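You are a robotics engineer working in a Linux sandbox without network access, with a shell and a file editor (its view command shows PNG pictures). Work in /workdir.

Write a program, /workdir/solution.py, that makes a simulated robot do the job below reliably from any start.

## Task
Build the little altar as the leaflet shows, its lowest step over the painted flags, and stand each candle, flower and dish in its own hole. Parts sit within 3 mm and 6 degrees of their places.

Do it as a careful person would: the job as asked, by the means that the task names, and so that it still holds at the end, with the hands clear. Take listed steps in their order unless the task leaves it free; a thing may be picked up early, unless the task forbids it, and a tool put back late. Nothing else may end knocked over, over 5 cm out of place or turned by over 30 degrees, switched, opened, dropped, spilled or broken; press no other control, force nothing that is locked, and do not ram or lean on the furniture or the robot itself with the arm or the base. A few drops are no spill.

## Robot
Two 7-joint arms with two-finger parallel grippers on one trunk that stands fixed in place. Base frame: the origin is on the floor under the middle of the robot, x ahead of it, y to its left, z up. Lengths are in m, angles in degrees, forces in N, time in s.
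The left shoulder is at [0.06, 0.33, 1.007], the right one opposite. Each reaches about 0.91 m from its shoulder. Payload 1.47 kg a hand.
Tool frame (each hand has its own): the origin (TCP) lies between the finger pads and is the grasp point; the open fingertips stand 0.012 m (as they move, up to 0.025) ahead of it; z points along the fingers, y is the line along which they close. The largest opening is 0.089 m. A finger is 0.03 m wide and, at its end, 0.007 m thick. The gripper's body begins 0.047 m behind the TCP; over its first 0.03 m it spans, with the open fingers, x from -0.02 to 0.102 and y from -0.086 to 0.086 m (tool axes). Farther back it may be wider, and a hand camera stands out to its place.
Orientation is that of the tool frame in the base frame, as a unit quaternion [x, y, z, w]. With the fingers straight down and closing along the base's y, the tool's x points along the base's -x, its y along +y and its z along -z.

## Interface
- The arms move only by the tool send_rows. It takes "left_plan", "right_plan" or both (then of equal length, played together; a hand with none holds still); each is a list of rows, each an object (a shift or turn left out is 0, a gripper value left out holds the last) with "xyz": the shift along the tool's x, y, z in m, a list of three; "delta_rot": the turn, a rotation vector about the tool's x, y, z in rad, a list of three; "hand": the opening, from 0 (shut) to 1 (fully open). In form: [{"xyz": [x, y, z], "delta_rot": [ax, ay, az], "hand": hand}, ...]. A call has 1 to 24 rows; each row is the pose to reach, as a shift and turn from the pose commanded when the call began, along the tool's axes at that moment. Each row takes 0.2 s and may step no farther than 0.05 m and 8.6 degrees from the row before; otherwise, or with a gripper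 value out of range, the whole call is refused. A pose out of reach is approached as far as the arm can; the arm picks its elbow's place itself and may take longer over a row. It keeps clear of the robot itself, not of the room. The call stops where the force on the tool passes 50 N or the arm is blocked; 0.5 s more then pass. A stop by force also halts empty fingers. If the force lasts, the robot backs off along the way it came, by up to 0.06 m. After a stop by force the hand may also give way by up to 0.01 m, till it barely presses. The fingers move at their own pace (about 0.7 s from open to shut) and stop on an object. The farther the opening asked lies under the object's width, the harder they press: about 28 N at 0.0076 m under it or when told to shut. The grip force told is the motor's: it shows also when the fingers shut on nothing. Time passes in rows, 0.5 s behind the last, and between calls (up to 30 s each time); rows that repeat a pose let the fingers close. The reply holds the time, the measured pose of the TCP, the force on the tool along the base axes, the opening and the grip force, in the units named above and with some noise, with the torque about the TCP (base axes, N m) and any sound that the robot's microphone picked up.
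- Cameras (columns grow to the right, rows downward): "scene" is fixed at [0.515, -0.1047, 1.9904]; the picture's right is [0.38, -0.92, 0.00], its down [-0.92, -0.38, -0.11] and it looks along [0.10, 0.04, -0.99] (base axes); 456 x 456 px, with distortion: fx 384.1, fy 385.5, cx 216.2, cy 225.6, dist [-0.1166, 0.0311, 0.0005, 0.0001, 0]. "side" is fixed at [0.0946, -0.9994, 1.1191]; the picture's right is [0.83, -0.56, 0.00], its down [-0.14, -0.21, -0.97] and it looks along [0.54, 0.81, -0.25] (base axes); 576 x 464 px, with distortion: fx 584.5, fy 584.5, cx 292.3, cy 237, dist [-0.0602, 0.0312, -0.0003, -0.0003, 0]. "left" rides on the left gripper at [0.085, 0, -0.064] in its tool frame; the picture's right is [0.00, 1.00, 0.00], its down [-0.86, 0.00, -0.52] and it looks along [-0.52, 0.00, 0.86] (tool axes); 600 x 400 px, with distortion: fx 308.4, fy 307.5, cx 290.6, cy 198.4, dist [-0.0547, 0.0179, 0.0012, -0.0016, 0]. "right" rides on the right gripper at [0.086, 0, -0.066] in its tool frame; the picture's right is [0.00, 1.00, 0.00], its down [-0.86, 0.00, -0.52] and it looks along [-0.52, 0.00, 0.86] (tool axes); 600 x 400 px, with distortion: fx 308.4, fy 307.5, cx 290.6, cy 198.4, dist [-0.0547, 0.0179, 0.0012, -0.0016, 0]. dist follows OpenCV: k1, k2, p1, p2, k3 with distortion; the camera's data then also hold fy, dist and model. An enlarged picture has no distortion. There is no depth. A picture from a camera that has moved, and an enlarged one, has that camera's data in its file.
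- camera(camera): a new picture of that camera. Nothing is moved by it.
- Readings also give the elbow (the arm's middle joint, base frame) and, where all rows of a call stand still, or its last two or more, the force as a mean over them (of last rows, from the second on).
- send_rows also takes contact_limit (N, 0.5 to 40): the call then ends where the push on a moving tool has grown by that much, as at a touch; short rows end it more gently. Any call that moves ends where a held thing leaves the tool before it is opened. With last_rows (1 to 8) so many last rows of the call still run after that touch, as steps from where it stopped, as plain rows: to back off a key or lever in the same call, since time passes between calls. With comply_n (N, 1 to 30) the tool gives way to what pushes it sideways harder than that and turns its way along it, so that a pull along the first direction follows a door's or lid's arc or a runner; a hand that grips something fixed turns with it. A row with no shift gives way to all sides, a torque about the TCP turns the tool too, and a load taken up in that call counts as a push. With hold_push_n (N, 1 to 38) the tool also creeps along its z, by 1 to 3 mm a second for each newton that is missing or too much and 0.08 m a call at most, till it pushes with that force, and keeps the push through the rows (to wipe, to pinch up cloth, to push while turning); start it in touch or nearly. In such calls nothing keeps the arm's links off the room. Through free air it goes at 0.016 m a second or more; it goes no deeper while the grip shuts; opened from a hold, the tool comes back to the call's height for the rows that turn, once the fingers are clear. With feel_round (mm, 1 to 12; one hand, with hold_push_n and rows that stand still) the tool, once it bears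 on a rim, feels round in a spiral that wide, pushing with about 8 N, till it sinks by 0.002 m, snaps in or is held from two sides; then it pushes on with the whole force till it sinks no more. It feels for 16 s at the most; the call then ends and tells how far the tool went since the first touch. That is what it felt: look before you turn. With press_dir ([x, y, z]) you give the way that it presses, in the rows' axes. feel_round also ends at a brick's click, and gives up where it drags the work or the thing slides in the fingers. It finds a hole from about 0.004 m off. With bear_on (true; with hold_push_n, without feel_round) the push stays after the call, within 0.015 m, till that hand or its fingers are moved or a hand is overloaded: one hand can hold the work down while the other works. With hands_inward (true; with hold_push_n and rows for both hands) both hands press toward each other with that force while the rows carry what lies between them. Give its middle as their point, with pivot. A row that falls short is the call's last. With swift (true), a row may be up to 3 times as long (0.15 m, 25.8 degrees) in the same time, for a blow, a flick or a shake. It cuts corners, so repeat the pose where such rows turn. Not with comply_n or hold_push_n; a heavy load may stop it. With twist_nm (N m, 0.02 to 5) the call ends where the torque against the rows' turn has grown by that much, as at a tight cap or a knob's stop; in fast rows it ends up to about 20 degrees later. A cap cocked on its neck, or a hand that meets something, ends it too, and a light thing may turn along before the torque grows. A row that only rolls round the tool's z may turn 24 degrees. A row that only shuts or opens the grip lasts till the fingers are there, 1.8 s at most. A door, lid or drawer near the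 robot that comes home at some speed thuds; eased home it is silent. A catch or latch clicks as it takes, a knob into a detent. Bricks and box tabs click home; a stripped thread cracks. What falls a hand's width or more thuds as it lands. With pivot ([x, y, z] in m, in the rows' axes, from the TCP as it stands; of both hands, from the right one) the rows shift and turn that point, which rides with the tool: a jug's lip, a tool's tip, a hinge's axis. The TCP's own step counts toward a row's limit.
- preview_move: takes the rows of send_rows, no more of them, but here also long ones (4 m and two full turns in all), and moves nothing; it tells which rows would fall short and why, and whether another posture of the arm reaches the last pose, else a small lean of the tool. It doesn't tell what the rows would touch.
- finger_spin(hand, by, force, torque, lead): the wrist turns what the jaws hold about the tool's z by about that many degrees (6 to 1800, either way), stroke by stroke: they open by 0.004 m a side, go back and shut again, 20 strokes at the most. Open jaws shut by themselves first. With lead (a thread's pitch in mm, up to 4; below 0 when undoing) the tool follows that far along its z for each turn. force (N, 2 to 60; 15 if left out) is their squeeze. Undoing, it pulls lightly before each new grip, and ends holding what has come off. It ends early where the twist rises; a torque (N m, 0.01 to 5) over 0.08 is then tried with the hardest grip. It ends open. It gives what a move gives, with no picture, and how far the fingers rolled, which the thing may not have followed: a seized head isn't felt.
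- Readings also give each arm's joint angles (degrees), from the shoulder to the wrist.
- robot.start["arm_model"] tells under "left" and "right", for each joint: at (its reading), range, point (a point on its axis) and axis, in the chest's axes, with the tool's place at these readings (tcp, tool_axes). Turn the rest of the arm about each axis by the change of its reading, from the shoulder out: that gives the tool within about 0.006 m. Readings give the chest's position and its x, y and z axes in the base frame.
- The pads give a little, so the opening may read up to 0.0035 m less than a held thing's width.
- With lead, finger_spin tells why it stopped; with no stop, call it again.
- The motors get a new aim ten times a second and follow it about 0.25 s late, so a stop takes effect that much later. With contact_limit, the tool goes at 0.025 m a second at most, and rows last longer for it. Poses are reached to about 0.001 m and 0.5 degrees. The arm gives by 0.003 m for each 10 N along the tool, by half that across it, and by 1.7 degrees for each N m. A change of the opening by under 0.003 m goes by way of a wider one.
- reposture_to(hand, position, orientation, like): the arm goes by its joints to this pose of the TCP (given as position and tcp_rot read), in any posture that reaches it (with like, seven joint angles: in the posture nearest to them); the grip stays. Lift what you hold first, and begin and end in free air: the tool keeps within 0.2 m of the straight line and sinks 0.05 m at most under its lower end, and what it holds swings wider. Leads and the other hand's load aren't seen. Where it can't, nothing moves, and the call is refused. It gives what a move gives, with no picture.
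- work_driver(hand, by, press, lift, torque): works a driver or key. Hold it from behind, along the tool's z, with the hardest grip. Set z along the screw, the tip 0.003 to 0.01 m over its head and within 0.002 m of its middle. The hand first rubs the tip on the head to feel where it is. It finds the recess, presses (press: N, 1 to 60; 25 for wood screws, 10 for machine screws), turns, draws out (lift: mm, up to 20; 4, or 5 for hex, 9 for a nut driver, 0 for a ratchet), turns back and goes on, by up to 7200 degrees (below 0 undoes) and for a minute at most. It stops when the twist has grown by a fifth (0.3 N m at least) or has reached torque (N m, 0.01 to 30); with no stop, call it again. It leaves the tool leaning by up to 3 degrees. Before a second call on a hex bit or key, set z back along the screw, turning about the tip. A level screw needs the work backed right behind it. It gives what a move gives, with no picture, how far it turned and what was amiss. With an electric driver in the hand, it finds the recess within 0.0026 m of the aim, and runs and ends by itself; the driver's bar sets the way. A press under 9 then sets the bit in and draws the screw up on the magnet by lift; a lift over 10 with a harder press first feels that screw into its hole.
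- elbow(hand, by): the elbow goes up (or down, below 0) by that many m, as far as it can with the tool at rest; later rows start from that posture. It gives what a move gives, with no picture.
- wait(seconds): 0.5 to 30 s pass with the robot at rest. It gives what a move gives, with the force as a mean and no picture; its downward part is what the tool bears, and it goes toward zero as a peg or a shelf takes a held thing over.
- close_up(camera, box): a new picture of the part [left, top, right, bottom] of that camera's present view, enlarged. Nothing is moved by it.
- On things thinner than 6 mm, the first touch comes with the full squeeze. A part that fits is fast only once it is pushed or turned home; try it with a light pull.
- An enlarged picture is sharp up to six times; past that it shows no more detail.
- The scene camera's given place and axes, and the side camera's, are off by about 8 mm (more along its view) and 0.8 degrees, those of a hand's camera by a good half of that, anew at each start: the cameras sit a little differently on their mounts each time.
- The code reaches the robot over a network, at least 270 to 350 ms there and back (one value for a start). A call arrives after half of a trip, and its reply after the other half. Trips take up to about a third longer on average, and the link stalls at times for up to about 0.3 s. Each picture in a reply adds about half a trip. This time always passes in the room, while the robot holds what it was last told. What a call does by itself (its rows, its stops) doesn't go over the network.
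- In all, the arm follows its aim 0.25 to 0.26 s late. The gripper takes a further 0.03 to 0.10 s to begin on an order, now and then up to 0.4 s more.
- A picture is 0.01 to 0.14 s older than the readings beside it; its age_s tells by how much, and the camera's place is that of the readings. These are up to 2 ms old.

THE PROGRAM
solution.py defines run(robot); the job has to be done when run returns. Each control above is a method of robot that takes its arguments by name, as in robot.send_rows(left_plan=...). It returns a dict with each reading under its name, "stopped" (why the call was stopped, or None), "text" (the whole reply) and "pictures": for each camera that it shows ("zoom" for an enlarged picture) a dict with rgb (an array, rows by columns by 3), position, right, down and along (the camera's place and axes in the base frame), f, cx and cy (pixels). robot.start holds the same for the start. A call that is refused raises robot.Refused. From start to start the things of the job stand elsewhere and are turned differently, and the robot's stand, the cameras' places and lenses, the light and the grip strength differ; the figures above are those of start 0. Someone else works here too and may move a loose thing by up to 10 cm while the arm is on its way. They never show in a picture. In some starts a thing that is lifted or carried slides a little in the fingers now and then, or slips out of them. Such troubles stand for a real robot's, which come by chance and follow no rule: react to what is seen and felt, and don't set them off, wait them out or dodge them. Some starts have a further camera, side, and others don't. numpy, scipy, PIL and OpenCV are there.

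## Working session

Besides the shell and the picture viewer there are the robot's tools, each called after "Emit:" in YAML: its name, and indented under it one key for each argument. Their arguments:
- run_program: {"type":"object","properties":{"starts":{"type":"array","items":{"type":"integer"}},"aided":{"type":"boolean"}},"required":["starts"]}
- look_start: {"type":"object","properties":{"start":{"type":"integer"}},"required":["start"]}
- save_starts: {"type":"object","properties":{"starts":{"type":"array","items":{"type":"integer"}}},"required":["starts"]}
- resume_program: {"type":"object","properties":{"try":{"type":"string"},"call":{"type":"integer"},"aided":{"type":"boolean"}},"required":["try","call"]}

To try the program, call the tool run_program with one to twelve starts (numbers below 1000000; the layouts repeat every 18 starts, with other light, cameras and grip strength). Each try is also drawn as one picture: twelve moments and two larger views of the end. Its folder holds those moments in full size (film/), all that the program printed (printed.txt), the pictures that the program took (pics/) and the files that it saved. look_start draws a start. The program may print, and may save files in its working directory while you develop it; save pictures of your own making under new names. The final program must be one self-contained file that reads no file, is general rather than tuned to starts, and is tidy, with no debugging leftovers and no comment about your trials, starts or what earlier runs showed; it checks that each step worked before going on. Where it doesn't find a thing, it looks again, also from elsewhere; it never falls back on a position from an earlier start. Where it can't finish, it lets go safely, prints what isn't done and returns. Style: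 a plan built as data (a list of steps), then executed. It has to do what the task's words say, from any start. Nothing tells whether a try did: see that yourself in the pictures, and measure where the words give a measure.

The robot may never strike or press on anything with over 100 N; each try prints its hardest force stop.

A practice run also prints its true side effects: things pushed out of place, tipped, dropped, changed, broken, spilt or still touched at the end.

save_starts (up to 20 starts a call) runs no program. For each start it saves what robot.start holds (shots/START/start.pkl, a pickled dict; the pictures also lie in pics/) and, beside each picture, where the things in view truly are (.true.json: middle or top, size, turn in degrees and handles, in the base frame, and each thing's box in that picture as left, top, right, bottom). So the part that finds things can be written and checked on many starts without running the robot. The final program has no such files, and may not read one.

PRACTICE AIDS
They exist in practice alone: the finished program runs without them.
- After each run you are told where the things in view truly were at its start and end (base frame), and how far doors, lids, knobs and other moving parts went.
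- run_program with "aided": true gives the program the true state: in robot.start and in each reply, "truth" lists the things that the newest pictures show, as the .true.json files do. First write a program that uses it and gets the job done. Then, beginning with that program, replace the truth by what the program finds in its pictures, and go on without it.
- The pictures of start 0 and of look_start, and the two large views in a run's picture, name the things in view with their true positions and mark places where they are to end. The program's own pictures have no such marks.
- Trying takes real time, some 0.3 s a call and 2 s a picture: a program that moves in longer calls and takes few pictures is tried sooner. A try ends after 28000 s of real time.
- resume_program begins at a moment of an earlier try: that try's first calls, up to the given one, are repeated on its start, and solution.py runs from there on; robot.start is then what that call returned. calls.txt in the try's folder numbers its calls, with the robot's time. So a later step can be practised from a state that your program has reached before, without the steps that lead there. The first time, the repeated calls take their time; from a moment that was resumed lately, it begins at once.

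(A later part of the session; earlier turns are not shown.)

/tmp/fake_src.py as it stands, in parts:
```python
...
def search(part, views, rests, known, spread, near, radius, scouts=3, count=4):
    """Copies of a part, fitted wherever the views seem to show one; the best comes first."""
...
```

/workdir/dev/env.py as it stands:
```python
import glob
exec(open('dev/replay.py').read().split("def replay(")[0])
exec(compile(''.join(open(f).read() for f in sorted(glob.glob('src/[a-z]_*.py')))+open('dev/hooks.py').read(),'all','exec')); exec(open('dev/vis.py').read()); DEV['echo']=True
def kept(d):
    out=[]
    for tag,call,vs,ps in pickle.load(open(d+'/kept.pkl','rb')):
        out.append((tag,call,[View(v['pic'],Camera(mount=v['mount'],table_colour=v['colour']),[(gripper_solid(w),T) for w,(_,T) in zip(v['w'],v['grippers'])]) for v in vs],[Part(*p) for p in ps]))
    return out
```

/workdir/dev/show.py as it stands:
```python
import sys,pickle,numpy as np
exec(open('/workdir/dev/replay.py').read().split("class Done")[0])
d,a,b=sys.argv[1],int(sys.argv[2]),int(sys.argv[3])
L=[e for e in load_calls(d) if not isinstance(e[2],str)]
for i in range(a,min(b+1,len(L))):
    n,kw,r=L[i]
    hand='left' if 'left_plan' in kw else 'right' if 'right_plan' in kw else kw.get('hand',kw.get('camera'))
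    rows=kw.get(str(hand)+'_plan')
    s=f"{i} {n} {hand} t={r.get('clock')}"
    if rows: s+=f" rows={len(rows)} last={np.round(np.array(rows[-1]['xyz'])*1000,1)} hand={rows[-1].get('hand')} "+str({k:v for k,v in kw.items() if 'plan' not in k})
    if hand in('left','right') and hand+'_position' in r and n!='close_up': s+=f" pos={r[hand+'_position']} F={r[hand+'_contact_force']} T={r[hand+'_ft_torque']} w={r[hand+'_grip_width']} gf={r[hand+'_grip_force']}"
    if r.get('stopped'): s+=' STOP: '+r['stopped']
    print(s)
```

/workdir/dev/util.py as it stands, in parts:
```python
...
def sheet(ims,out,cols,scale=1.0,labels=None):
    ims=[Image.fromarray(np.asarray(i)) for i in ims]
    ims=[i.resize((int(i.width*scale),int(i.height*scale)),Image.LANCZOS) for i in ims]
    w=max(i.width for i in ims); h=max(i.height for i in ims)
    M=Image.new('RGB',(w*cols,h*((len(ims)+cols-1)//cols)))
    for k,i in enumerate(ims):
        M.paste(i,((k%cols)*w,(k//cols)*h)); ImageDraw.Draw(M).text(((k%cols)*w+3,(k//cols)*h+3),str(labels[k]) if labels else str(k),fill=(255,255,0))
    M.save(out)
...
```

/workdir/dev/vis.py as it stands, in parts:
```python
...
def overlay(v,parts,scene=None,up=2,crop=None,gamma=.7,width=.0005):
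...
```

View /workdir/runs/011_start7/film.png

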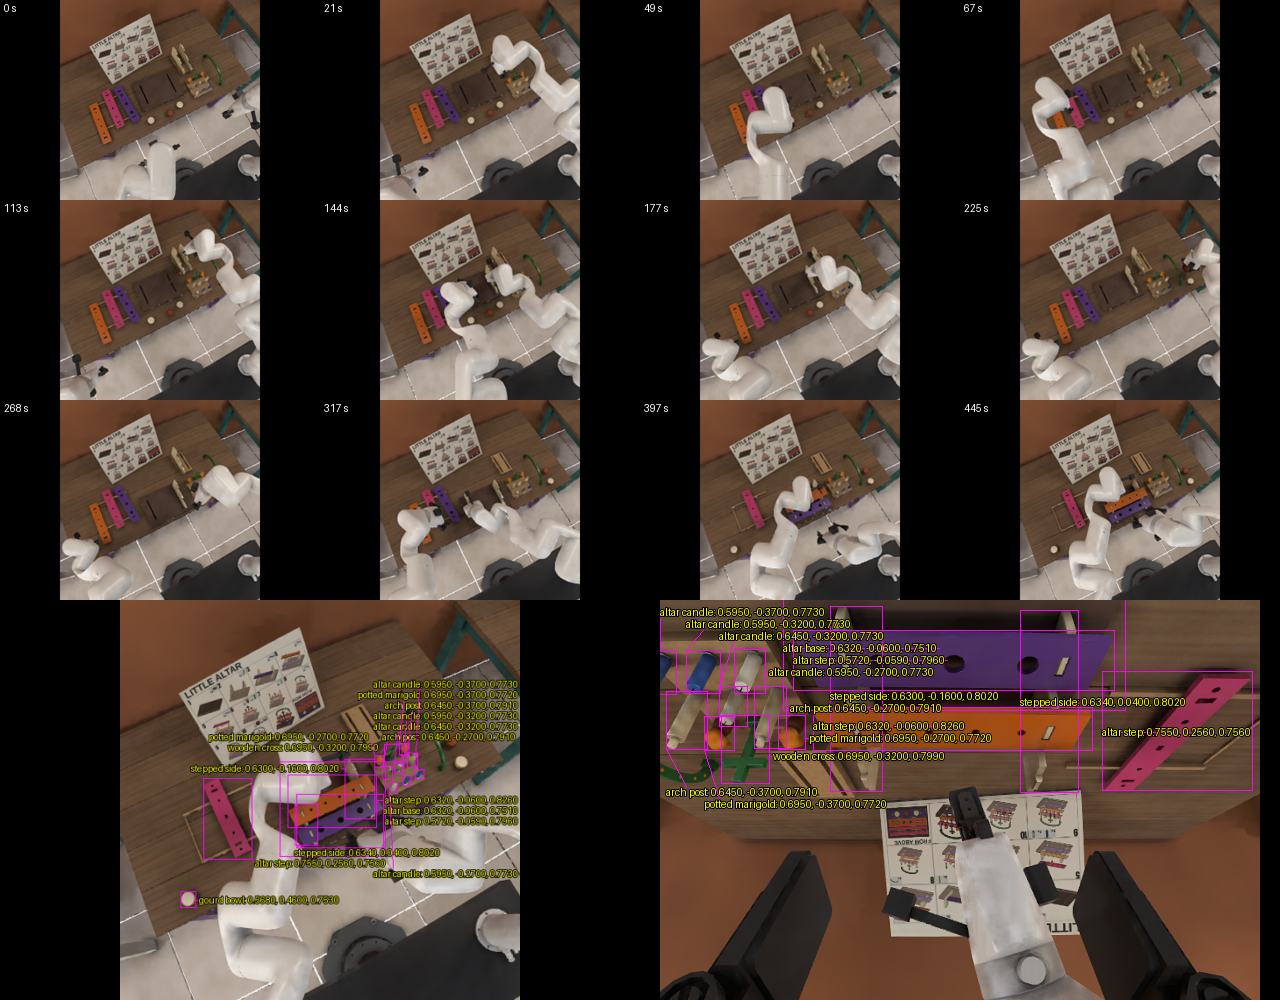

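```bash
cd /workdir; f(){ cut -c1-190 | sed 's/stopped in row \([0-9]*\).*/row \1/'; }; sed -n 66,76p runs/011_start8/log.txt | f; echo; sed -n '/== mount wood post at (60, 118/,$p' runs/011_start9/log.txt | grep -v "slid?" | f | head -70
```

```text
[148 p32 368s c97] slid? 0.95 0.95 (0.2 0.3 -0.2|-3.7 -0.2 0.1)
[148 p32 368s c97] gauge 0.95 (0.0 0.2 -0.3|-3.6 -0.2 0.0) 0.75 (-0.2 -0.1 -0.1|0.0 0.0 0.0)
[150 p32 374s c97] lower (0.6 -0.0 15.1|0.1 -0.2 0.3) [-0.7, 0.5, 2.2] row 3
[154 p34 377s c98] slid? 0.21 0.94 (0.2 -0.1 0.9|-8.8 0.3 0.1)
[154 p34 377s c98] gauge 0.95 (0.2 -0.2 0.8|-8.8 0.3 0.1) 0.6 (1.6 -1.0 -0.7|0.0 -0.0 0.1)
[156 p34 385s c98] lower (-0.8 0.1 1.2|-0.2 0.3 -0.2) [-1.0, -0.2, 1.1] row 10
[161 p36 391s c98] misfit 0.96 (0.3 -0.3 0.1|-0.1 -0.2 -0.2)
[161 p36 391s c98] == mount orange step at (0, 0, 82)
[161 p36 391s c99] take orange step left 1.6 <0.758 0.366 0.770 yaw-1 lean10 sp64 q[ 13  45 -13]> <0.628 -0.050 0.838 yaw-91 lean10 sp60 q[ 10  57 -65]>
[166 p37 406s c99] refit orange step 0.99 (1.2 0.4 -2.0|7.7 -0.2 -0.1)
[166 p37 406s c99] take orange step left 1.7 <0.759 0.364 0.768 yaw-1 lean10 sp67 q[ 1 43 -5]> <0.628 -0.050 0.838 yaw-91 lean10 sp60 q[ 10  57 -65]>

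[260 p60 587s c112] == mount wood post at (60, 118, 120)
[260 p60 587s c115] take post right 1.8 <0.645 -0.369 0.817 yaw-51 lean20 sp185 q[-30  32  74]> <0.691 0.055 0.919 yaw-1 lean20 sp39 q[-14  55  42]>
[263 p61 597s c115] refit post 0.48 (-0.5 0.3 -0.3|0.0 0.0 -0.1)
[266 p61 604s c115] grip 0.016 [-0.9, 0.7, 0.4] (-0.5 0.8 -0.2|-0.1 -0.1 -0.1)
[271 p61 626s c117] watch True <0.648 0.208 1.006 yaw105 lean-32 sp126 q[35 62 91]>
[274 p63 627s c118] gauge 0.88 (1.0 -0.0 -1.5|-0.0 -0.2 -0.0) 0.77 (-1.1 1.3 0.4|0.0 -0.0 -0.4)
[276 p63 635s c118] lower (0.3 0.2 -0.2|0.1 -0.1 0.0) [-0.9, 0.0, 3.6] None
[281 p65 641s c118] misfit 0.58 (0.4 -0.5 0.3|-0.1 0.1 -0.0)
[281 p65 641s c118] == mount wood post at (60, -118, 120)
[281 p65 641s c119] take post right 0.1 <0.644 -0.270 0.817 yaw13 lean-0 sp134 q[ 0 50 -7]> <0.685 -0.179 0.919 yaw14 lean-0 sp60 q[ 0 70  0]>
[284 p66 648s c119] refit post 0.53 (0.2 -0.2 -0.1|-0.0 0.0 0.1)
[286 p66 654s c119] grip 0.0154 [0.7, -0.2, -0.6] (0.1 -0.2 -0.1|-0.0 0.3 -0.1)
[290 p66 663s c120] watch True <0.643 -0.027 1.006 yaw105 lean-32 sp90 q[ 31  52 114]>
[293 p68 664s c121] gauge 0.83 (0.2 0.1 -0.5|-0.0 0.0 0.0) 0.82 (1.1 -0.6 0.9|-0.0 0.0 0.2)
[295 p68 672s c121] lower (-0.4 0.6 0.2|-0.1 -0.0 -0.1) [-0.2, -0.2, 0.2] row 13
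[300 p70 677s c121] misfit 0.66 (-0.3 0.2 0.3|-0.1 0.2 -0.0)
[300 p70 677s c121] == mount green arch at (60, 0, 190)
[300 p70 677s c121] take arch right 3.0 <0.705 -0.481 0.813 yaw4 lean20 sp138 q[ 14  26 -29]> <0.688 -0.062 1.003 yaw89 lean20 sp30 q[ 20  77 -76]>
[303 p71 683s c122] refit arch 0.88 (-0.7 -0.3 -1.6|0.0 0.0 -0.1)
[306 p71 690s c122] grip 0.008 [0.6, 0.1, 0.1] (-0.1 -0.5 -0.6|0.0 -0.1 -0.3)
[311 p71 710s c122] watch True <0.529 -0.064 1.077 yaw180 lean-32 sp131 q[ -28   54 -120]>
[314 p73 711s c123] gauge 0.87 (0.0 1.9 0.6|-0.1 -0.0 0.0) 0.54 (0.6 0.7 -0.5|-0.0 0.0 -0.1)
[316 p73 718s c123] lower (-0.1 0.2 -0.9|-0.1 -0.1 0.0) [0.2, 0.0, 3.7] None
[321 p75 724s c124] misfit 0.87 (0.1 -0.4 -0.4|-0.1 -0.3 0.3)
[321 p75 724s c124] == mount white candle at (0, 72, 90)
[321 p75 724s c132] take candle right 2.3 <0.594 -0.270 0.796 yaw107 lean-10 sp190 q[-15  41 -86]> <0.630 0.012 0.870 yaw179 lean-10 sp86 q[  -7   52 -142]>
[324 p76 738s c132] refit candle 0.81 (0.5 -0.2 -0.7|-0.0 -0.0 0.1)
[327 p76 745s c132] grip 0.0139 [-0.4, -0.2, -0.2] (-0.1 0.1 -0.7|0.1 0.1 0.1)
[332 p76 764s c134] watch True <0.630 0.171 0.975 yaw90 lean-32 sp119 q[35 67 80]>
[335 p78 766s c134] gauge 0.59 (0.1 -0.0 0.9|0.0 0.5 0.0) 0.68 (-0.5 -0.6 0.7|-0.0 0.0 0.2)
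[337 p78 773s c135] lower (1.0 0.1 -0.2|-0.3 0.1 -0.1) [0.5, -0.1, 0.9] row 12
[342 p80 778s c135] misfit 0.73 (0.3 0.3 -0.6|-0.1 -0.1 0.0)
[342 p80 778s c135] == mount blue candle at (0, 24, 90)
[342 p80 778s c143] take candle right 3.6 <0.595 -0.370 0.796 yaw74 lean-10 sp176 q[-13  46 -65]> <0.629 -0.036 0.871 yaw179 lean-10 sp112 q[  -7   48 -146]>
[345 p81 794s c144] refit candle 0.84 (-0.0 -0.7 -0.6|-0.0 0.0 -0.1)
[348 p81 801s c144] grip 0.0142 [0.2, -0.1, 0.8] (0.3 -0.2 -1.3|0.1 0.1 -0.1)
[351 p81 811s c145] watch True <0.586 0.117 0.976 yaw105 lean-32 sp186 q[38 49 96]>
[354 p83 812s c146] gauge 0.57 (-0.6 0.0 2.4|-0.0 -0.7 -0.0) 0.77 (0.2 -0.2 0.2|-0.0 0.0 0.0)
[356 p83 819s c146] lower (-0.4 0.2 -0.4|0.1 -0.3 -0.1) [-1.9, -0.2, 4.0] None
[361 p85 825s c146] misfit 0.83 (0.1 0.5 -0.7|-0.1 -0.2 0.0)
[361 p85 825s c146] == mount blue candle at (0, -24, 90)
[361 p85 825s c154] take candle right 3.8 <0.595 -0.320 0.796 yaw32 lean-10 sp150 q[ -6  55 -25]> <0.628 -0.084 0.871 yaw179 lean-10 sp135 q[  -6   45 -150]>
[365 p86 843s c154] refit candle 0.87 (-0.4 -0.4 -0.5|-0.0 -0.0 0.1)
[368 p86 850s c154] grip 0.0137 [0.1, 0.2, 1.4] (-1.1 0.1 0.2|0.2 -0.0 -0.0)
[372 p86 862s c156] watch True <0.587 0.069 0.978 yaw105 lean-32 sp174 q[ 37  47 101]>
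[375 p88 864s c157] gauge 0.61 (16.4 -0.3 -11.5|-0.2 -12.7 0.0) 0.73 (-0.1 -0.2 0.2|-0.0 -0.0 -0.0)
[377 p88 872s c157] lower (0.8 1.0 -3.8|-0.2 -0.1 0.1) [0.5, -0.3, 1.1] None
[382 p90 878s c157] misfit 0.36 (-0.1 1.7 3.7|0.2 -0.6 0.0)
[382 p90 878s c157] TROUBLE the part sits 4.1 mm and 0.6 degrees off
[382 p90 878s c172] take candle left 3.8 <0.627 -0.083 0.874 yaw179 lean-11 sp50 q[  -8   58 -139]> <0.628 -0.085 0.871 yaw179 lean-10 sp48 q[  -7   58 -140]>
[388 p91 913s c172] refit candle 0.5 (2.1 1.2 -0.5|-0.0 -0.0 0.1)
[391 p91 920s c172] grip 0.0141 [0.4, -0.6, -0.2] (-0.2 0.8 -0.4|-0.0 -0.1 -0.1)
[394 p91 928s c173] watch True <0.629 -0.243 0.976 yaw-90 lean-32 sp117 q[34 72 75]>
[397 p93 930s c174] gauge 0.68 (-0.7 -0.0 9.3|-0.4 -23.5 -0.1) 0.69 (-0.5 0.6 -0.2|0.0 -0.0 0.1)
[399 p93 937s c174] lower (0.7 -1.1 23.5|-7.0 -9.9 -0.2) [-0.8, -0.2, 1.8] row 4
[403 p95 940s c175] gauge 0.63 (-3.2 0.9 6.9|0.3 12.3 -1.4) 0.66 (0.2 1.0 0.0|0.0 0.0 -0.0)
[405 p95 946s c175] lower (-0.1 -0.9 22.1|-0.1 -0.4 -0.1) [-1.6, 0.1, 2.4] row 5
[406 p95 964s c175] TEXT left hand out of reach, approached as far as the arm can: row 4 (row 4: the arm is stretched; short by 0.0 m and 0.0 degrees)
[406 p95 964s c175] feel (1.0 -1.7 22.1|-0.4 -0.3 0.1) chest axes: [[1.0, 0.0, 0.0004], [0.0, 1.0, 0.0], [-0.0004, 0.0, 1.0]]
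[410 p97 966s c176] gauge 0.62 (0.9 -0.0 -2.9|0.0 -2.1 0.0) 0.65 (1.5 -0.1 -0.1|0.0 0.0 0.2)
[412 p97 972s c176] lower (-0.4 -1.6 19.9|-1.6 -2.5 0.8) [-1.6, -0.3, 1.5] row 3
[413 p97 984s c176] STOP row 4
[413 p97 984s c176] feel (-1.1 2.0 14.4|-2.3 -1.9 3.0) row 4
[417 p99 987s c177] gauge 0.6 (-0.7 0.1 2.3|0.0 0.4 -0.0) 0.65 (3.1 -0.9 -0.0|0.0 -0.0 0.4)
[419 p99 992s c177] lower (0.3 -1.4 22.9|-1.7 -2.9 -0.1) [-0.7, 0.7, 0.9] row 5
[420 p99 1004s c177] STOP row 4
[420 p99 1004s c177] TEXT left hand out of reach, approached as far as the arm can: row 4 (row 4: the arm is stretched; short by 0.0 m and 0.0 degrees)
[420 p99 1004s c177] feel (-4.2 0.4 15.9|-1.7 -1.8 -0.0) row 4
[421 p99 1006s c177] TROUBLE the part won't go in
[425 p99 1017s c178] watch True <0.554 -0.222 0.976 yaw-120 lean-32 sp250 q[38 45 98]>
```

```bash
cd /workdir; export OMP_NUM_THREADS=1; cat dev/vis.py; (python3 dev/replay.py runs/011_start9 412 > /dev/null 2>&1 &) ; timeout 570 python3 dev/replay.py runs/011_start13 395 | tail -1;  f(){ cut -c1-190 | sed 's/stopped in row \([0-9]*\).*/row \1/'; }; sed -n '/^.3[45][0-9] /,/^.40[0-9] /p' runs/011_start13/log.txt | f | head -50; tail -14 runs/011_start13/log.txt | f
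```

```text
import pickle, json, sys, time
sys.path.insert(0,'dev')
import numpy as np, cv2
from util import sheet
np.set_printoptions(precision=2, suppress=True, linewidth=170)
def undist(p):
    if 'dist' not in p: return p
    K=np.array([[p['f'],0,p['cx']],[0,p['fy'],p['cy']],[0,0,1]]); K2=K.copy(); K2[1,1]=p['f']
    m=cv2.initUndistortRectifyMap(K,np.array(p['dist']),None,K2,p['rgb'].shape[1::-1],cv2.CV_32FC1)
    q=dict(p); q['rgb']=cv2.remap(p['rgb'],m[0],m[1],cv2.INTER_CUBIC,borderMode=cv2.BORDER_REPLICATE); del q['dist']; return q
def load(start,run='009'):
    L=pickle.load(open(f'runs/{run}_start{start}/log.pkl','rb'))
    cams={k:Camera() for k in ('left','right','scene','side')}
    V=[]
    for l in L:
        v=View(undist(l['pic']),cams[l['cam']],[(gripper_solid(l['w'][h]),l['T'][h]) for h in HANDS]); v.name=l['cam']; v.log=l; V.append(v)
    for k,c in cams.items():
        L=[]
        for v in V:
            if v.name!=k: continue
            G=np.stack(np.meshgrid(np.arange(.56,.92,.005),np.arange(-.6,.55,.005),[.74]),-1).reshape(-1,3)
            u=v.project(G)[0]; ok=v.contains(u); ok[ok]=~v.hidden(G[ok],[])
            if ok.any(): L.append(sample(v.rgb,u[ok]))
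        if L: c.table_colour=commonest(np.vstack(L))
    return V,cams
def truth_parts(things):
    P=[]
    steps=sorted([t for t in things if t['name']=='altar step'],key=lambda t:t['centre'][1])
    for t in things:
        n=t['name']; c=np.array(t['centre']); R=about('z',t['yaw']+90); lo=t['foot_top_z'][0]
        if n=='altar base': P.append(Part('brown','base',pose(R,[*c[:2],lo])))
        elif n=='stepped side': P.append(Part('wood','side',pose(R,[*c[:2],lo+.018])))
        elif n=='altar step':
            col=['purple','pink','orange'][steps.index(t)]
            R=R@about('y',t['tilt'])
            P.append(Part(col,col+' step',pose(R,c-R[:,2]*.004)))
        elif n=='wooden cross': P.append(Part('green','cross',pose(R,[*c[:2],lo+.012])))
        elif n=='arch post': P.append(Part('wood','post',pose(R,[*c[:2],lo+.012])))
        elif n=='potted marigold': P.append(Part('yellow','marigold',pose(R,[*c[:2],lo+.012])))
        elif n=='altar candle': P.append(Part('blue' if c[0]<.62 and c[1]<-.3 else 'white','candle',pose(R,[*c[:2],lo+.012])))
        elif n=='gourd bowl': P.append(Part('cream','bowl',pose(R,[*c[:2],lo+.006])))
    return P
def truth(start): return truth_parts(json.load(open(f'shots/{start%18}/pics/000_scene.true.json'))['things'])
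def overlay(v,parts,scene=None,up=2,crop=None,gamma=.7,width=.0005):
    im=cv2.resize((255*(v.rgb/255)**gamma).astype(np.uint8),None,fx=up,fy=up,interpolation=cv2.INTER_CUBIC)
    for c in contours([v],parts,scene if scene is not None else parts,.002):
        g,s=c.match(width)
        for u,n,sc,o in zip(c.pixels,c.normals,s,c.outline):
            col=(0,255,0) if sc>.2 else (255,0,0)
            if not o: col=(0,255,255) if sc>.1 else (0,0,255)
            q=(u+.5)*up-.5
            cv2.circle(im,(int(q[0]*16),int(q[1]*16)),12,col,-1,cv2.LINE_AA,4)
    if crop is not None:
        x0,y0,x1,y1=[int(k*up) for k in crop]; im=im[max(y0,0):y1,max(x0,0):x1]
    return im
done 
[341 p80 781s c138] misfit 0.76 (-0.3 -0.4 -0.4|-0.1 -0.4 -0.0)
[341 p80 781s c138] == mount blue candle at (0, 24, 90)
[341 p80 781s c146] take candle right 3.6 <0.595 -0.369 0.795 yaw73 lean-10 sp174 q[-13  46 -64]> <0.625 -0.034 0.870 yaw179 lean-10 sp115 q[  -7   48 -146]>
[344 p81 797s c147] refit candle 0.87 (-0.3 -0.6 -0.3|0.0 0.0 -0.2)
[347 p81 804s c147] grip 0.014 [-0.3, -0.3, 0.1] (-0.9 0.5 -0.2|0.1 -0.0 -0.2)
[350 p81 814s c148] watch True <0.579 0.120 0.977 yaw105 lean-32 sp191 q[38 50 95]>
[353 p83 815s c149] slid? 0.54 0.46 (18.7 -0.4 -9.8|-0.4 -21.2 0.0)
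[353 p83 815s c149] gauge 0.55 (0.9 -0.0 1.4|-0.0 -0.7 0.0) 0.77 (-0.4 -0.5 0.1|-0.0 -0.0 -0.1)
[355 p83 820s c149] lower (-0.3 2.2 11.8|-0.3 0.1 0.2) [0.6, -0.3, -0.1] row 5
[359 p85 824s c150] slid? 0.47 0.55 (3.3 -0.0 4.0|-0.2 -16.7 -0.0)
[359 p85 824s c150] gauge 0.64 (3.9 -0.1 3.1|-0.2 -15.2 -0.0) 0.82 (0.3 0.2 0.3|-0.0 0.0 0.0)
[361 p85 830s c150] lower (0.4 -1.3 13.8|0.0 0.1 -0.1) [-0.3, 0.6, 0.4] row 5
[362 p85 848s c150] feel (1.9 -2.5 13.4|0.9 -0.2 1.1) chest axes: [[1.0, 0.0, 0.0003], [0.0, 1.0, -0.0001], [-0.0003, 0.0001, 1.0]]
[366 p87 851s c151] slid? 0.58 0.51 (0.1 0.0 0.3|-0.3 -9.6 0.1)
[366 p87 851s c151] gauge 0.59 (-0.5 0.0 0.2|0.0 0.4 -0.0) 0.67 (0.9 -0.2 -0.1|0.0 -0.0 -0.0)
[368 p87 856s c151] lower (3.2 -2.1 14.3|-0.5 -1.1 -1.2) [-0.4, 0.0, -0.1] row 5
[369 p87 862s c151] STOP row 4
[369 p87 862s c151] feel (4.8 0.0 7.0|-0.6 -1.1 -1.1) row 4
[370 p87 864s c152] lower (5.3 0.3 6.8|0.1 -0.6 -0.5) [0.2, 0.1, 0.6] row 7
[374 p89 868s c153] slid? 0.6 0.55 (-0.1 0.0 -0.7|-0.0 -7.3 -0.0)
[374 p89 868s c153] gauge 0.6 (0.4 0.0 -0.2|0.0 0.1 0.0) 0.67 (-1.2 0.4 -0.1|-0.0 -0.0 0.1)
[376 p89 873s c153] lower (0.8 0.2 13.9|-0.2 0.4 -0.0) [0.6, 0.3, 0.4] row 5
[377 p89 891s c153] feel (2.0 3.1 13.5|-0.1 0.7 1.0) chest axes: [[1.0, 0.0, 0.0003], [0.0, 1.0, 0.0], [-0.0003, 0.0, 1.0]]
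[378 p89 892s c153] TROUBLE the part won't go in
[379 p89 894s c153] watch True <0.579 0.120 0.977 yaw105 lean-32 sp191 q[38 50 95]>
[382 p91 896s c154] slid? 0.56 0.55 (-2.4 0.1 2.5|-0.3 -8.8 -0.0)
[382 p91 896s c154] gauge 0.58 (-0.1 0.0 0.2|0.0 0.4 0.0) 0.68 (1.3 0.2 0.0|0.0 -0.0 -0.0)
[384 p91 901s c154] lower (0.4 0.8 14.0|-0.1 -0.3 -0.4) [-0.6, -0.6, 0.4] row 4
[388 p93 904s c155] slid? 0.53 0.57 (-1.8 0.0 1.7|-0.2 -8.3 0.0)
[388 p93 904s c155] gauge 0.57 (-0.1 0.0 0.2|-0.0 -0.2 0.0) 0.68 (0.0 -0.2 0.0|0.0 -0.0 0.0)
[390 p93 909s c155] lower (0.3 -0.9 14.0|0.2 -0.0 0.1) [-0.2, -0.1, 0.6] row 5
[391 p93 927s c155] feel (0.3 -3.2 13.9|0.6 -0.4 -1.4) chest axes: [[1.0, 0.0, 0.0001], [0.0, 1.0, -0.0001], [-0.0001, 0.0001, 1.0]]
[395 p95 930s c156] slid? 0.54 0.66 (-5.3 0.0 -2.2|0.1 21.1 -0.1)
[395 p95 930s c156] gauge 0.77 (-5.6 0.0 -1.8|0.1 20.6 -0.1) 0.72 (-0.5 -0.9 -0.1|0.0 -0.0 -0.0)
[397 p95 938s c156] lower (0.1 -2.0 0.1|-0.5 0.4 0.7) [1.0, -0.5, 0.5] row 9
[402 p97 943s c157] misfit 0.84 (0.4 -0.4 -0.7|-0.1 -0.0 -0.0)
[477 p116 1116s c192] misfit 0.5 (-0.5 0.1 -0.4|0.8 1.1 0.0)
[477 p116 1116s c192] == mount red pot at (-60, 0, 60)
[477 p116 1116s c198] take pot right 3.6 <0.652 -0.536 0.776 yaw-45 lean10 sp135 q[-8 35 33]> <0.565 -0.057 0.830 yaw-1 lean10 sp184 q[-9 36 37]>
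[480 p117 1128s c198] refit pot 0.03 (-2.1 1.3 0.1|-0.0 -0.0 0.1)
[482 p117 1136s c199] find pot []
[482 p117 1136s c199] TROUBLE the red pot isn't to be seen
[482 p117 1136s c205] take pot right 3.6 <0.652 -0.536 0.776 yaw-45 lean10 sp135 q[-8 35 33]> <0.565 -0.057 0.830 yaw-1 lean10 sp184 q[-9 36 37]>
[485 p118 1147s c205] refit pot 0.03 (-1.9 1.6 0.1|-0.0 -0.0 -0.1)
[486 p118 1150s c205] find pot []
[486 p118 1150s c205] TROUBLE the red pot isn't to be seen
[486 p118 1150s c211] take pot right 3.6 <0.652 -0.536 0.776 yaw-45 lean10 sp135 q[-8 35 33]> <0.565 -0.057 0.830 yaw-1 lean10 sp184 q[-9 36 37]>
[489 p119 1160s c211] refit pot 0.02 (-2.6 1.4 0.1|-0.0 -0.0 0.0)
[490 p119 1163s c211] find pot []
[490 p119 1163s c211] TROUBLE the red pot isn't to be seen
```

```bash
cd /workdir; export OMP_NUM_THREADS=1; cat dev/util.py | head -30; grep -n "pot\|park" runs/011_start13/log.txt | cut -c1-200 | head; cat > /tmp/a.py <<'E'
exec(open('dev/env.py').read())
K=kept('runs/011_start13')
ims=[]
for tag,call,vs,ps in K:
    if tag=='gauge' and call in (353,359,395):
        for v in vs: ims.append(overlay(v,[p for p in ps if p.kind=='candle' or p.kind=='orange step'],ps,up=1))
sheet(ims,2)
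E
python3 /tmp/a.py
```

```text
import pickle, numpy as np, cv2
from PIL import Image, ImageDraw
def sheet(ims,out,cols,scale=1.0,labels=None):
    ims=[Image.fromarray(np.asarray(i)) for i in ims]
    ims=[i.resize((int(i.width*scale),int(i.height*scale)),Image.LANCZOS) for i in ims]
    w=max(i.width for i in ims); h=max(i.height for i in ims)
    M=Image.new('RGB',(w*cols,h*((len(ims)+cols-1)//cols)))
    for k,i in enumerate(ims):
        M.paste(i,((k%cols)*w,(k//cols)*h)); ImageDraw.Draw(M).text(((k%cols)*w+3,(k//cols)*h+3),str(labels[k]) if labels else str(k),fill=(255,255,0))
    M.save(out)
def proj(p,P,dT=None):
    R=np.array([p['right'],p['down'],p['along']]).T; c=np.array(p['position'])
    if dT is not None: c=c+R@dT[:3,3]; R=R@dT[:3,:3]
    q=(np.asarray(P)-c)@R; x=q[...,0]/q[...,2]; y=q[...,1]/q[...,2]
    if 'dist' in p:
        k1,k2,p1,p2,k3=p['dist']; r2=x*x+y*y; g=1+k1*r2+k2*r2*r2
        x,y=x*g+2*p1*x*y+p2*(r2+2*x*x),y*g+p1*(r2+2*y*y)+2*p2*x*y
    return np.stack([p['cx']+p['f']*x,p['cy']+p.get('fy',p['f'])*y],-1)
def rect(p,O,a,b,ra,rb,res,dT=None,grid=None):
    A,B=np.meshgrid(np.arange(*ra,res),np.arange(*rb,res))
    uv=proj(p,np.array(O)+A[...,None]*np.array(a)*1e-3+B[...,None]*np.array(b)*1e-3,dT).astype(np.float32)
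    im=cv2.remap(p['rgb'],uv[...,0],uv[...,1],cv2.INTER_CUBIC)
    if grid:
        im=(255*(im/255.)**0.6).astype(np.uint8)
        for v in range(int(np.ceil(ra[0]/grid))*grid,int(ra[1]),grid):
            k=int(round((v-ra[0])/res)); im[::4,k]=(0,255,255); cv2.putText(im,str(v),(k+1,10),0,.35,(255,255,0))
        for v in range(int(np.ceil(rb[0]/grid))*grid,int(rb[1]),grid):
            k=int(round((v-rb[0])/res)); im[k,::4]=(0,255,255); cv2.putText(im,str(v),(1,k-1),0,.35,(255,255,0))
    return im
12:[39 p13 78s c69] red pot [((0.58), array([ 0.598, -0.048,  0.746]))]
17:[39 p13 78s c77] survey [('base', (0.77)), ('purp', (0.92)), ('pink', (0.85)), ('oran', (0.89)), ('side', (0.91)), ('side', (0.89)), ('mari', (0.9)), ('mari', (0.88)), ('arch', (0.86)), ('cros', (0
30:[58 p18 146s c81] park bowl [0.568 0.46 ]
35:[69 p19 173s c84] park bowl [ 0.568 -0.524]
40:[80 p20 200s c87] park pot [ 0.652 -0.536]
41:[80 p20 200s c87] take pot right 0.2 <0.598 -0.048 0.773 yaw-11 lean0 sp117 q[ 0 47 38]> <0.652 -0.536 0.774 yaw-60 lean0 sp98 q[ 0 50 41]>
42:[83 p21 207s c88] refit pot 0.6 (-0.4 -0.3 -0.9|0.0 -0.0 -0.4)
219:[477 p116 1116s c192] == mount red pot at (-60, 0, 60)
220:[477 p116 1116s c198] take pot right 3.6 <0.652 -0.536 0.776 yaw-45 lean10 sp135 q[-8 35 33]> <0.565 -0.057 0.830 yaw-1 lean10 sp184 q[-9 36 37]>
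221:[480 p117 1128s c198] refit pot 0.03 (-2.1 1.3 0.1|-0.0 -0.0 0.1)Traceback (most recent call last):
  File "/tmp/a.py", line 7, in <module>
    sheet(ims,2)
    ~~~~~^^^^^^^
TypeError: sheet() missing 1 required positional argument: 'cols'
```

```bash
cd /workdir; export OMP_NUM_THREADS=1; cat > /tmp/a.py <<'E'
exec(open('dev/env.py').read())
K=kept('runs/011_start13')
ims=[]
for tag,call,vs,ps in K:
    if tag=='gauge' and call in (353,359,395):
        for v in vs: ims.append(overlay(v,[p for p in ps if p.kind=='candle' or p.kind=='orange step'],ps,up=1))
sheet(ims,'v/a.png',2)
E
python3 /tmp/a.py
```

```text
(no output)
```

View /workdir/v/a.png

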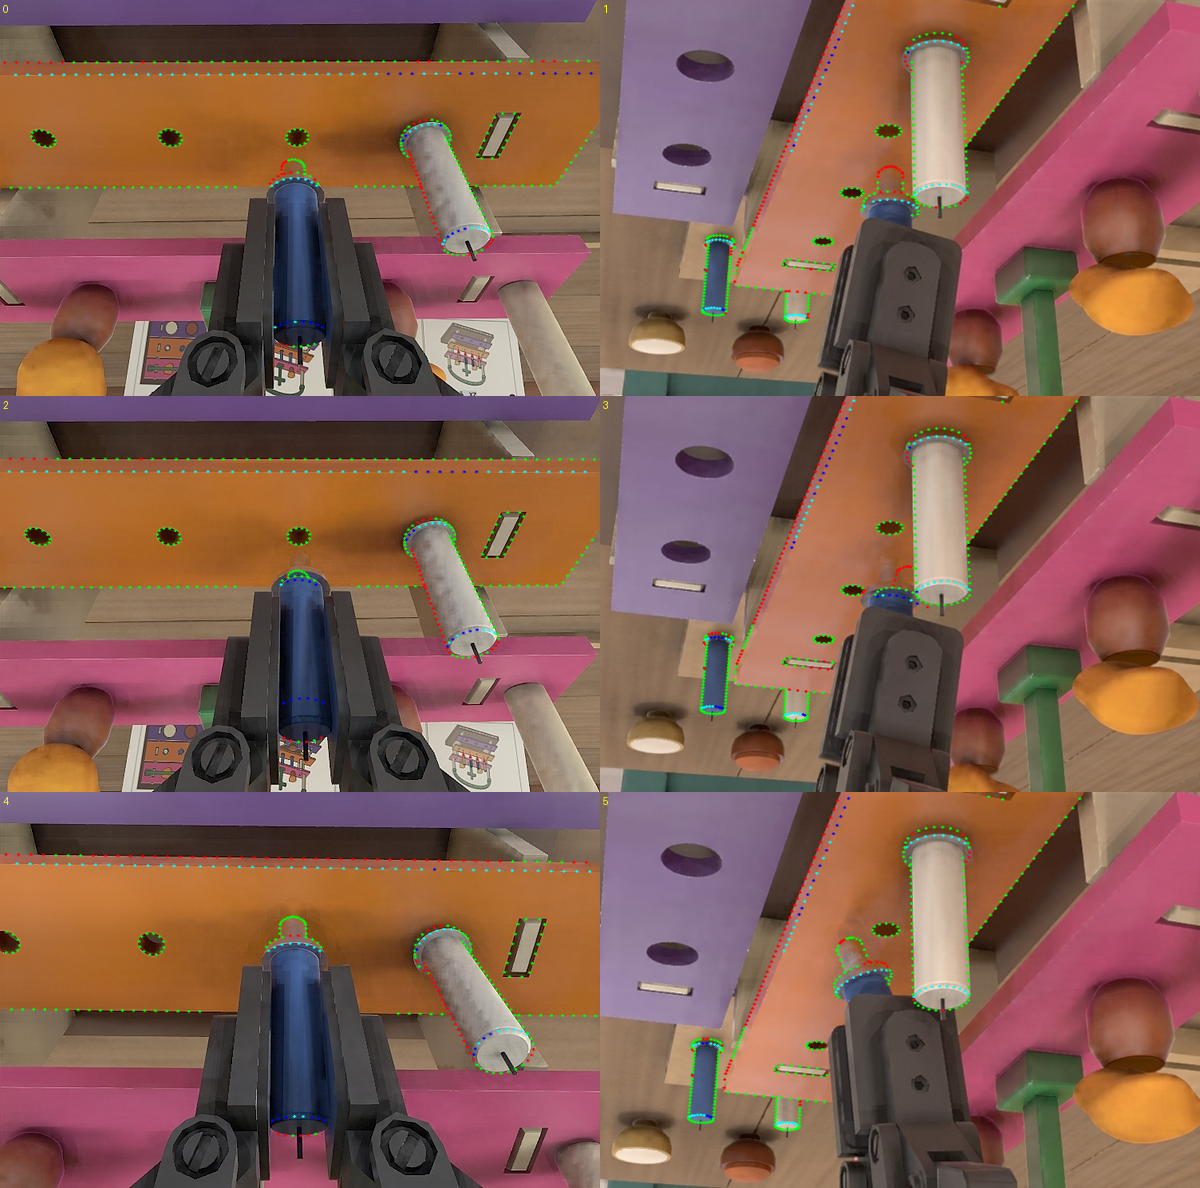

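```bash
cd /workdir; python3 dev/show.py runs/011_start13 349 357 | cut -c1-260; python3 dev/show.py runs/011_start13 395 398 | cut -c1-260; cat > /tmp/b.py <<'E'
import re,glob,numpy as np
rows=[]
for f in sorted(glob.glob('runs/011_start*/log.txt')):
    step=None
    for l in open(f):
        if '==' in l: step=l.split('== ')[1].strip(); first=True
        m=re.search(r'lower \((\S+) (\S+) (\S+)\|',l)
        if m and first:
            first=False; rows.append((step,*map(float,m.groups())))
import collections
D=collections.defaultdict(list)
for s,*v in rows: D[s].append(v)
for s,v in D.items():
    v=np.array(v); print(s[:40].ljust(42),'x',v[:,0].round(1),'y',v[:,1].round(1), 'z',v[:,2].round(0))
E
python3 /tmp/b.py
```

```text
349 send_rows right t=811.4 rows=20 last=[ 311.5  -70.2 -133.4] hand=None {} pos=[0.6246, -0.0362, 0.8944] F=[-0.4, -0.6, -0.2] T=[-0.03, -0.03, 0.0] w=0.014 gf=27.8
350 send_rows left t=813.7 rows=5 last=[-45.9 -41.2  28.5] hand=1.0 {} pos=[0.5793, 0.1202, 0.9767] F=[-0.7, -0.5, 0.7] T=[0.03, -0.01, 0.0] w=0.0882 gf=0.0
351 wait None t=815.0
352 close_up right t=None
353 close_up left t=None
354 send_rows right t=818.7 rows=5 last=[2.4 0.1 9.5] hand=None {} pos=[0.6241, -0.0338, 0.8852] F=[-0.1, 0.7, -0.7] T=[0.0, 0.01, -0.02] w=0.014 gf=27.5
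355 send_rows right t=820.4 rows=13 last=[ 3.4 -0.1 20.5] hand=None {'contact_limit': 5} pos=[0.6237, -0.0321, 0.8809] F=[0.6, -0.3, -0.1] T=[0.01, -0.04, -0.04] w=0.014 gf=27.9 STOP: stopped in row 5 (right hand): the force on the tool changed by as much as w
356 send_rows right t=822.2 rows=5 last=[ -2.2  -2.3 -12. ] hand=None {} pos=[0.6242, -0.0351, 0.8921] F=[0.5, 0.0, 0.6] T=[0.0, -0.01, 0.01] w=0.014 gf=28.1
357 wait None t=823.5
395 close_up left t=None
396 send_rows right t=935.3 rows=15 last=[ 7.8 -0.4  3.1] hand=None {} pos=[0.62, -0.0371, 0.8812] F=[0.6, -0.3, -0.2] T=[0.01, 0.02, 0.01] w=0.014 gf=28.1
397 send_rows right t=937.8 rows=12 last=[ 4.7  0.6 19.3] hand=None {'contact_limit': 5} pos=[0.6221, -0.0368, 0.8688] F=[1.0, -0.5, 0.5] T=[0.02, 0.02, -0.01] w=0.014 gf=27.7 STOP: stopped in row 9 (right hand): the force on the tool changed by as much as was
398 send_rows right t=939.2 rows=2 last=[0. 0. 0.] hand=0.25842696629213485 {} pos=[0.6221, -0.0366, 0.8688] F=[-0.6, -0.3, -0.2] T=[0.0, 0.01, -0.01] w=0.023 gf=0.1
mount wood side at (0, -100, 22)           x [ 0.2  0.2 -0.5 -0.2  0.3  0.4 -0.4  0.5  0.3 -0.2] y [ 0.1 -0.5 -0.1  0.8 -0.3 -0.5  0.3  0.4 -0.1  0.3] z [16.  0.  0.  1.  0.  1.  0.  0.  0.  1.]
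draw_base                                  x [-0.8  0.6  0.1 -0.2 -1.2 -0.3  0.6  1.  -0.5  0.6] y [ 0.7 -1.  -0.1  0.2  0.2 -0.1 -1.2  0.1 -1.3 -1. ] z [-1. -0.  1.  0. -4.  1. -1.  0. -3. -1.]
mount wood side at (0, 100, 22)            x [-0.3 -0.3  0.1 -0.1 -0.1 -0.2  0.5  0.2 -0.4  0.2] y [ 0.1 -0.1 -0.3  0.3  0.4  0.5 -0.   0.6  0.7  0.1] z [ 1.  0.  1. 16.  0.  1.  0. 16.  0.  0.]
mount purple step at (-60, 0, 52)          x [ 0.5  0.7 -0.  -0.   0.1  0.2 -0.5  0.6  0.6 -0.3] y [-0.4 -0.4 -0.1 -0.5 -0.8 -0.7 -0.3 -0.1 -0.   0.1] z [ 0. -0. -0.  0. -0.  0. -0. -0. 15. -0.]
mount orange step at (0, 0, 82)            x [ 0.6  0.6 -0.9 -0.2 -0.3  0.4  1.1  0.4  2.2  0.2] y [-0.6  0.7 -0.4 -0.6  0.   0.4 -0.3 -0.4 -0.7 -0.8] z [-1. -0.  0. -0. -0. -0. -0.  0. 20. -0.]
mount pink step at (60, 0, 112)            x [ 0.4  0.1 -0.  -0.4  0.3 -0.2  0.3  1. ] y [ 0.  -0.6 -0.   0.1 -0.   0.4 -0.3 -0.6] z [-0.  0. -0. -0. -0.  0. -0.  0.]
mount green cross at (60, 0, 120)          x [-0.1  0.2  0.7 -0.5  0.4  0.5  0.2  0.2] y [ 0.4 -0.4  0.5  0.2  0.3  0.8 -0.2 -0.1] z [1. 0. 1. 1. 1. 1. 0. 1.]
mount yellow marigold at (60, 60, 120)     x [ 0.5 -0.   0.1  0.7 -0.8 -0.6  0.5  0.6] y [ 0.5  0.1  0.6  0.5  1.   0.3 -0.2  0.1] z [0. 0. 0. 0. 0. 0. 0. 1.]
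mount yellow marigold at (60, -60, 120)    x [ 0.3  0.6 -0.3  0.3  0.3 -0.2  0.3  0.2] y [ 0.8 -0.3 -0.   0.6  0.6 -0.1  0.2  0.1] z [1. 1. 1. 1. 0. 0. 1. 0.]
mount wood post at (60, 118, 120)          x [ 0.4  0.3 -0.7  0.9 -0.1  0.4  0.8  0.3] y [ 0.5 -1.5  0.2  0.8 -0.6  0.6 -0.2  0.2] z [-0.  0.  0.  0. -0.  0.  0. -0.]
mount wood post at (60, -118, 120)         x [-0.6 -0.1  1.1  0.8  0.4  1.2 -0.3 -0.4] y [ 0.1 -0.3  1.6  0.  -0.4  0.7  0.   0.6] z [ 0. -0.  1.  0.  0.  1.  0.  0.]
mount green arch at (60, 0, 190)           x [ 0.5 -0.4 -0.6 -0.1 -0.6 -0.5 -0.7 -0.1] y [-0.3  0.4  0.1 -0.3  0.5 -0.2 -0.4  0.2] z [-1. -1. -1. -2. -1. -0. -1. -1.]
mount white candle at (0, 72, 90)          x [-0.6  0.6 -0.6  0.7 -0.1 -0.1  0.4  1. ] y [ 0.1 -0.5 -0.3  0.  -0.1  0.4  1.2  0.1] z [ 1. -0. -0. -0. -0. -0. -0. -0.]
mount blue candle at (0, 24, 90)           x [-0.4  0.4 -0.3 -0.3  0.3  0.2  0.4 -0.4] y [0.6 0.5 2.2 0.1 0.1 0.3 1.2 0.2] z [-0.  0. 12. -0. -0.  0. -0. -0.]
mount blue candle at (0, -24, 90)          x [ 0.7 -0.3  0.1  0.  -0.5  0.1  0.4  0.8] y [0.1 0.1 0.8 0.3 0.7 0.7 0.2 1. ] z [ 0.  2. -0. -0. -0.  0. -0. -4.]
mount white candle at (0, -72, 90)         x [-0.2 -0.1  1.   0.2  0.5  0.1  0.5] y [ 0.2 -0.4  1.1  0.8  0.2 -0.1  0.8] z [ 1. -0. 10. -0.  0.  0.  0.]
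mount cream bowl at (-60, 68, 60)          x [ 0.4  0.5  1.3 -0.1  0.8  0.   0.3] y [0.4 0.6 0.8 0.6 1.  0.3 0.9] z [ 0.  0.  6.  0.  0.  0. -0.]
mount red pot at (-60, 0, 60)              x [-0.3  0.5  0.1  0.3 -0.  -0.5] y [ 0.4  1.  -0.4 -0.9 -1.1 -0.4] z [ 0.  6.  0. -0.  0. -0.]
mount cream bowl at (-60, -68, 60)         x [ 0.2  1.2 -0.1  1.  -0.5 -0.1] y [-0.6 -0.1 -0.2 -0.6 -0.6 -0.3] z [ 0.  6. -0.  0.  6.  0.]
```

```bash
cd /workdir; export OMP_NUM_THREADS=1; (python3 dev/replay.py runs/011_start8 165 > /dev/null 2>&1; python3 dev/replay.py runs/011_start4 200 >/dev/null 2>&1 ) & cat > /tmp/a.py <<'E'
exec(open('dev/env.py').read())
K=kept('runs/011_start9')
ims=[]
for tag,call,vs,ps in K:
    if call in (375,382,397):
        for v in vs: ims.append(overlay(v,[p for p in ps if p.kind=='candle' ],ps,up=1))
sheet(ims,'v/a.png',2)
E
python3 /tmp/a.py; python3 dev/show.py runs/011_start9 367 378 | cut -c1-230;  grep -n "orange" -A12 runs/011_start8/log.txt | sed -n '/== mount orange/,$p' | cut -c1-150 | head -14
```

```text
367 send_rows right t=848.3 rows=12 last=[ 8.4 -0.2 49. ] hand=None {'contact_limit': 7} pos=[0.5931, -0.32, 0.7957] F=[0.1, -0.2, 0.1] T=[0.01, 0.01, -0.02] w=0.0275 gf=0.1
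368 send_rows right t=849.8 rows=2 last=[0. 0. 0.] hand=0.0 {} pos=[0.5932, -0.32, 0.7958] F=[0.1, 0.2, 1.4] T=[0.03, 0.02, -0.03] w=0.0137 gf=27.1
369 send_rows right t=852.4 rows=9 last=[ -4.1  -0.  -23.6] hand=None {'contact_limit': 20} pos=[0.5931, -0.3199, 0.8192] F=[-0.2, 0.1, 0.1] T=[-0.02, -0.03, 0.0] w=0.0137 gf=28.0
370 send_rows right t=859.1 rows=24 last=[ 137.2 -183.1 -102. ] hand=None {} pos=[0.6285, -0.0846, 0.8943] F=[-0.3, -0.5, -0.4] T=[0.02, 0.01, -0.02] w=0.0137 gf=27.9
371 send_rows right t=860.3 rows=2 last=[0. 0. 0.] hand=None {} pos=[0.6284, -0.0846, 0.8951] F=[-0.3, 0.3, -0.4] T=[0.02, 0.01, -0.01] w=0.0137 gf=28.2
372 send_rows left t=862.3 rows=4 last=[-39.6 -12.9  24.2] hand=1.0 {} pos=[0.5874, 0.0686, 0.9775] F=[-0.2, 0.1, 1.0] T=[0.01, 0.01, 0.0] w=0.0888 gf=0.0
373 wait None t=863.6
374 close_up right t=None
375 close_up left t=None
376 send_rows right t=868.7 rows=11 last=[ 3.8 -0.  -6.2] hand=None {} pos=[0.6233, -0.0838, 0.9007] F=[0.2, -0.8, -0.4] T=[0.02, 0.03, 0.0] w=0.0137 gf=27.8
377 send_rows right t=872.2 rows=13 last=[-1.  -0.1 20.7] hand=None {'contact_limit': 5} pos=[0.624, -0.0832, 0.881] F=[0.5, -0.3, 1.1] T=[0.0, 0.0, 0.0] w=0.0137 gf=27.6
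378 send_rows right t=873.6 rows=2 last=[0. 0. 0.] hand=0.25505617977528094 {} pos=[0.6239, -0.0832, 0.881] F=[-0.7, 0.4, -0.2] T=[0.01, 0.02, 0.01] w=0.0225 gf=0.1
73:[161 p36 391s c98] == mount orange step at (0, 0, 82)
74:[161 p36 391s c99] take orange step left 1.6 <0.758 0.366 0.770 yaw-1 lean10 sp64 q[ 13  45 -13]> <0.628 -0.050 0.838 yaw-91 lean10 sp60 q[ 10  57 
75:[166 p37 406s c99] refit orange step 0.99 (1.2 0.4 -2.0|7.7 -0.2 -0.1)
76:[166 p37 406s c99] take orange step left 1.7 <0.759 0.364 0.768 yaw-1 lean10 sp67 q[ 1 43 -5]> <0.628 -0.050 0.838 yaw-91 lean10 sp60 q[ 10  57 -65
77:[169 p38 410s c99] refit orange step 0.99 (-0.1 -0.0 -0.3|0.3 0.0 0.0)
78-[172 p38 417s c99] grip 0.0559 [-0.1, 0.4, -0.4] (-1.5 -0.2 0.5|0.2 -0.3 -0.2)
79-[178 p38 436s c100] watch True <0.469 -0.048 0.967 yaw180 lean-32 sp283 q[ -38   34 -110]>
80-[181 p40 437s c101] slid? 0.97 0.97 (0.2 -0.4 -0.9|-2.9 -0.1 0.1)
81-[181 p40 437s c101] gauge 0.99 (0.0 -0.2 -1.0|-2.8 -0.2 0.0) 0.7 (-1.0 0.6 0.4|-0.0 0.0 -0.0)
82-[183 p40 443s c101] lower (2.2 -0.7 19.9|-0.6 -0.1 0.2) [-1.5, 0.9, 1.5] stopped in row 4 (left hand): the force on the tool changed by as much as 
83-[187 p42 446s c102] slid? 0.32 0.99 (0.1 -0.2 -0.4|-5.1 -1.1 0.1)
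84-[187 p42 446s c102] gauge 0.99 (0.1 -0.0 -0.2|-5.0 -1.4 0.1) 0.73 (0.9 0.3 -0.1|-0.0 0.0 0.0)
85-[189 p42 454s c102] lower (-0.3 -0.0 0.2|0.2 -0.1 -0.1) [0.6, -0.2, 0.8] stopped in row 10 (left hand): the force on the tool changed by as much as
86-[194 p44 459s c102] misfit 0.98 (0.4 0.4 -0.1|0.0 -0.1 -0.1)
```

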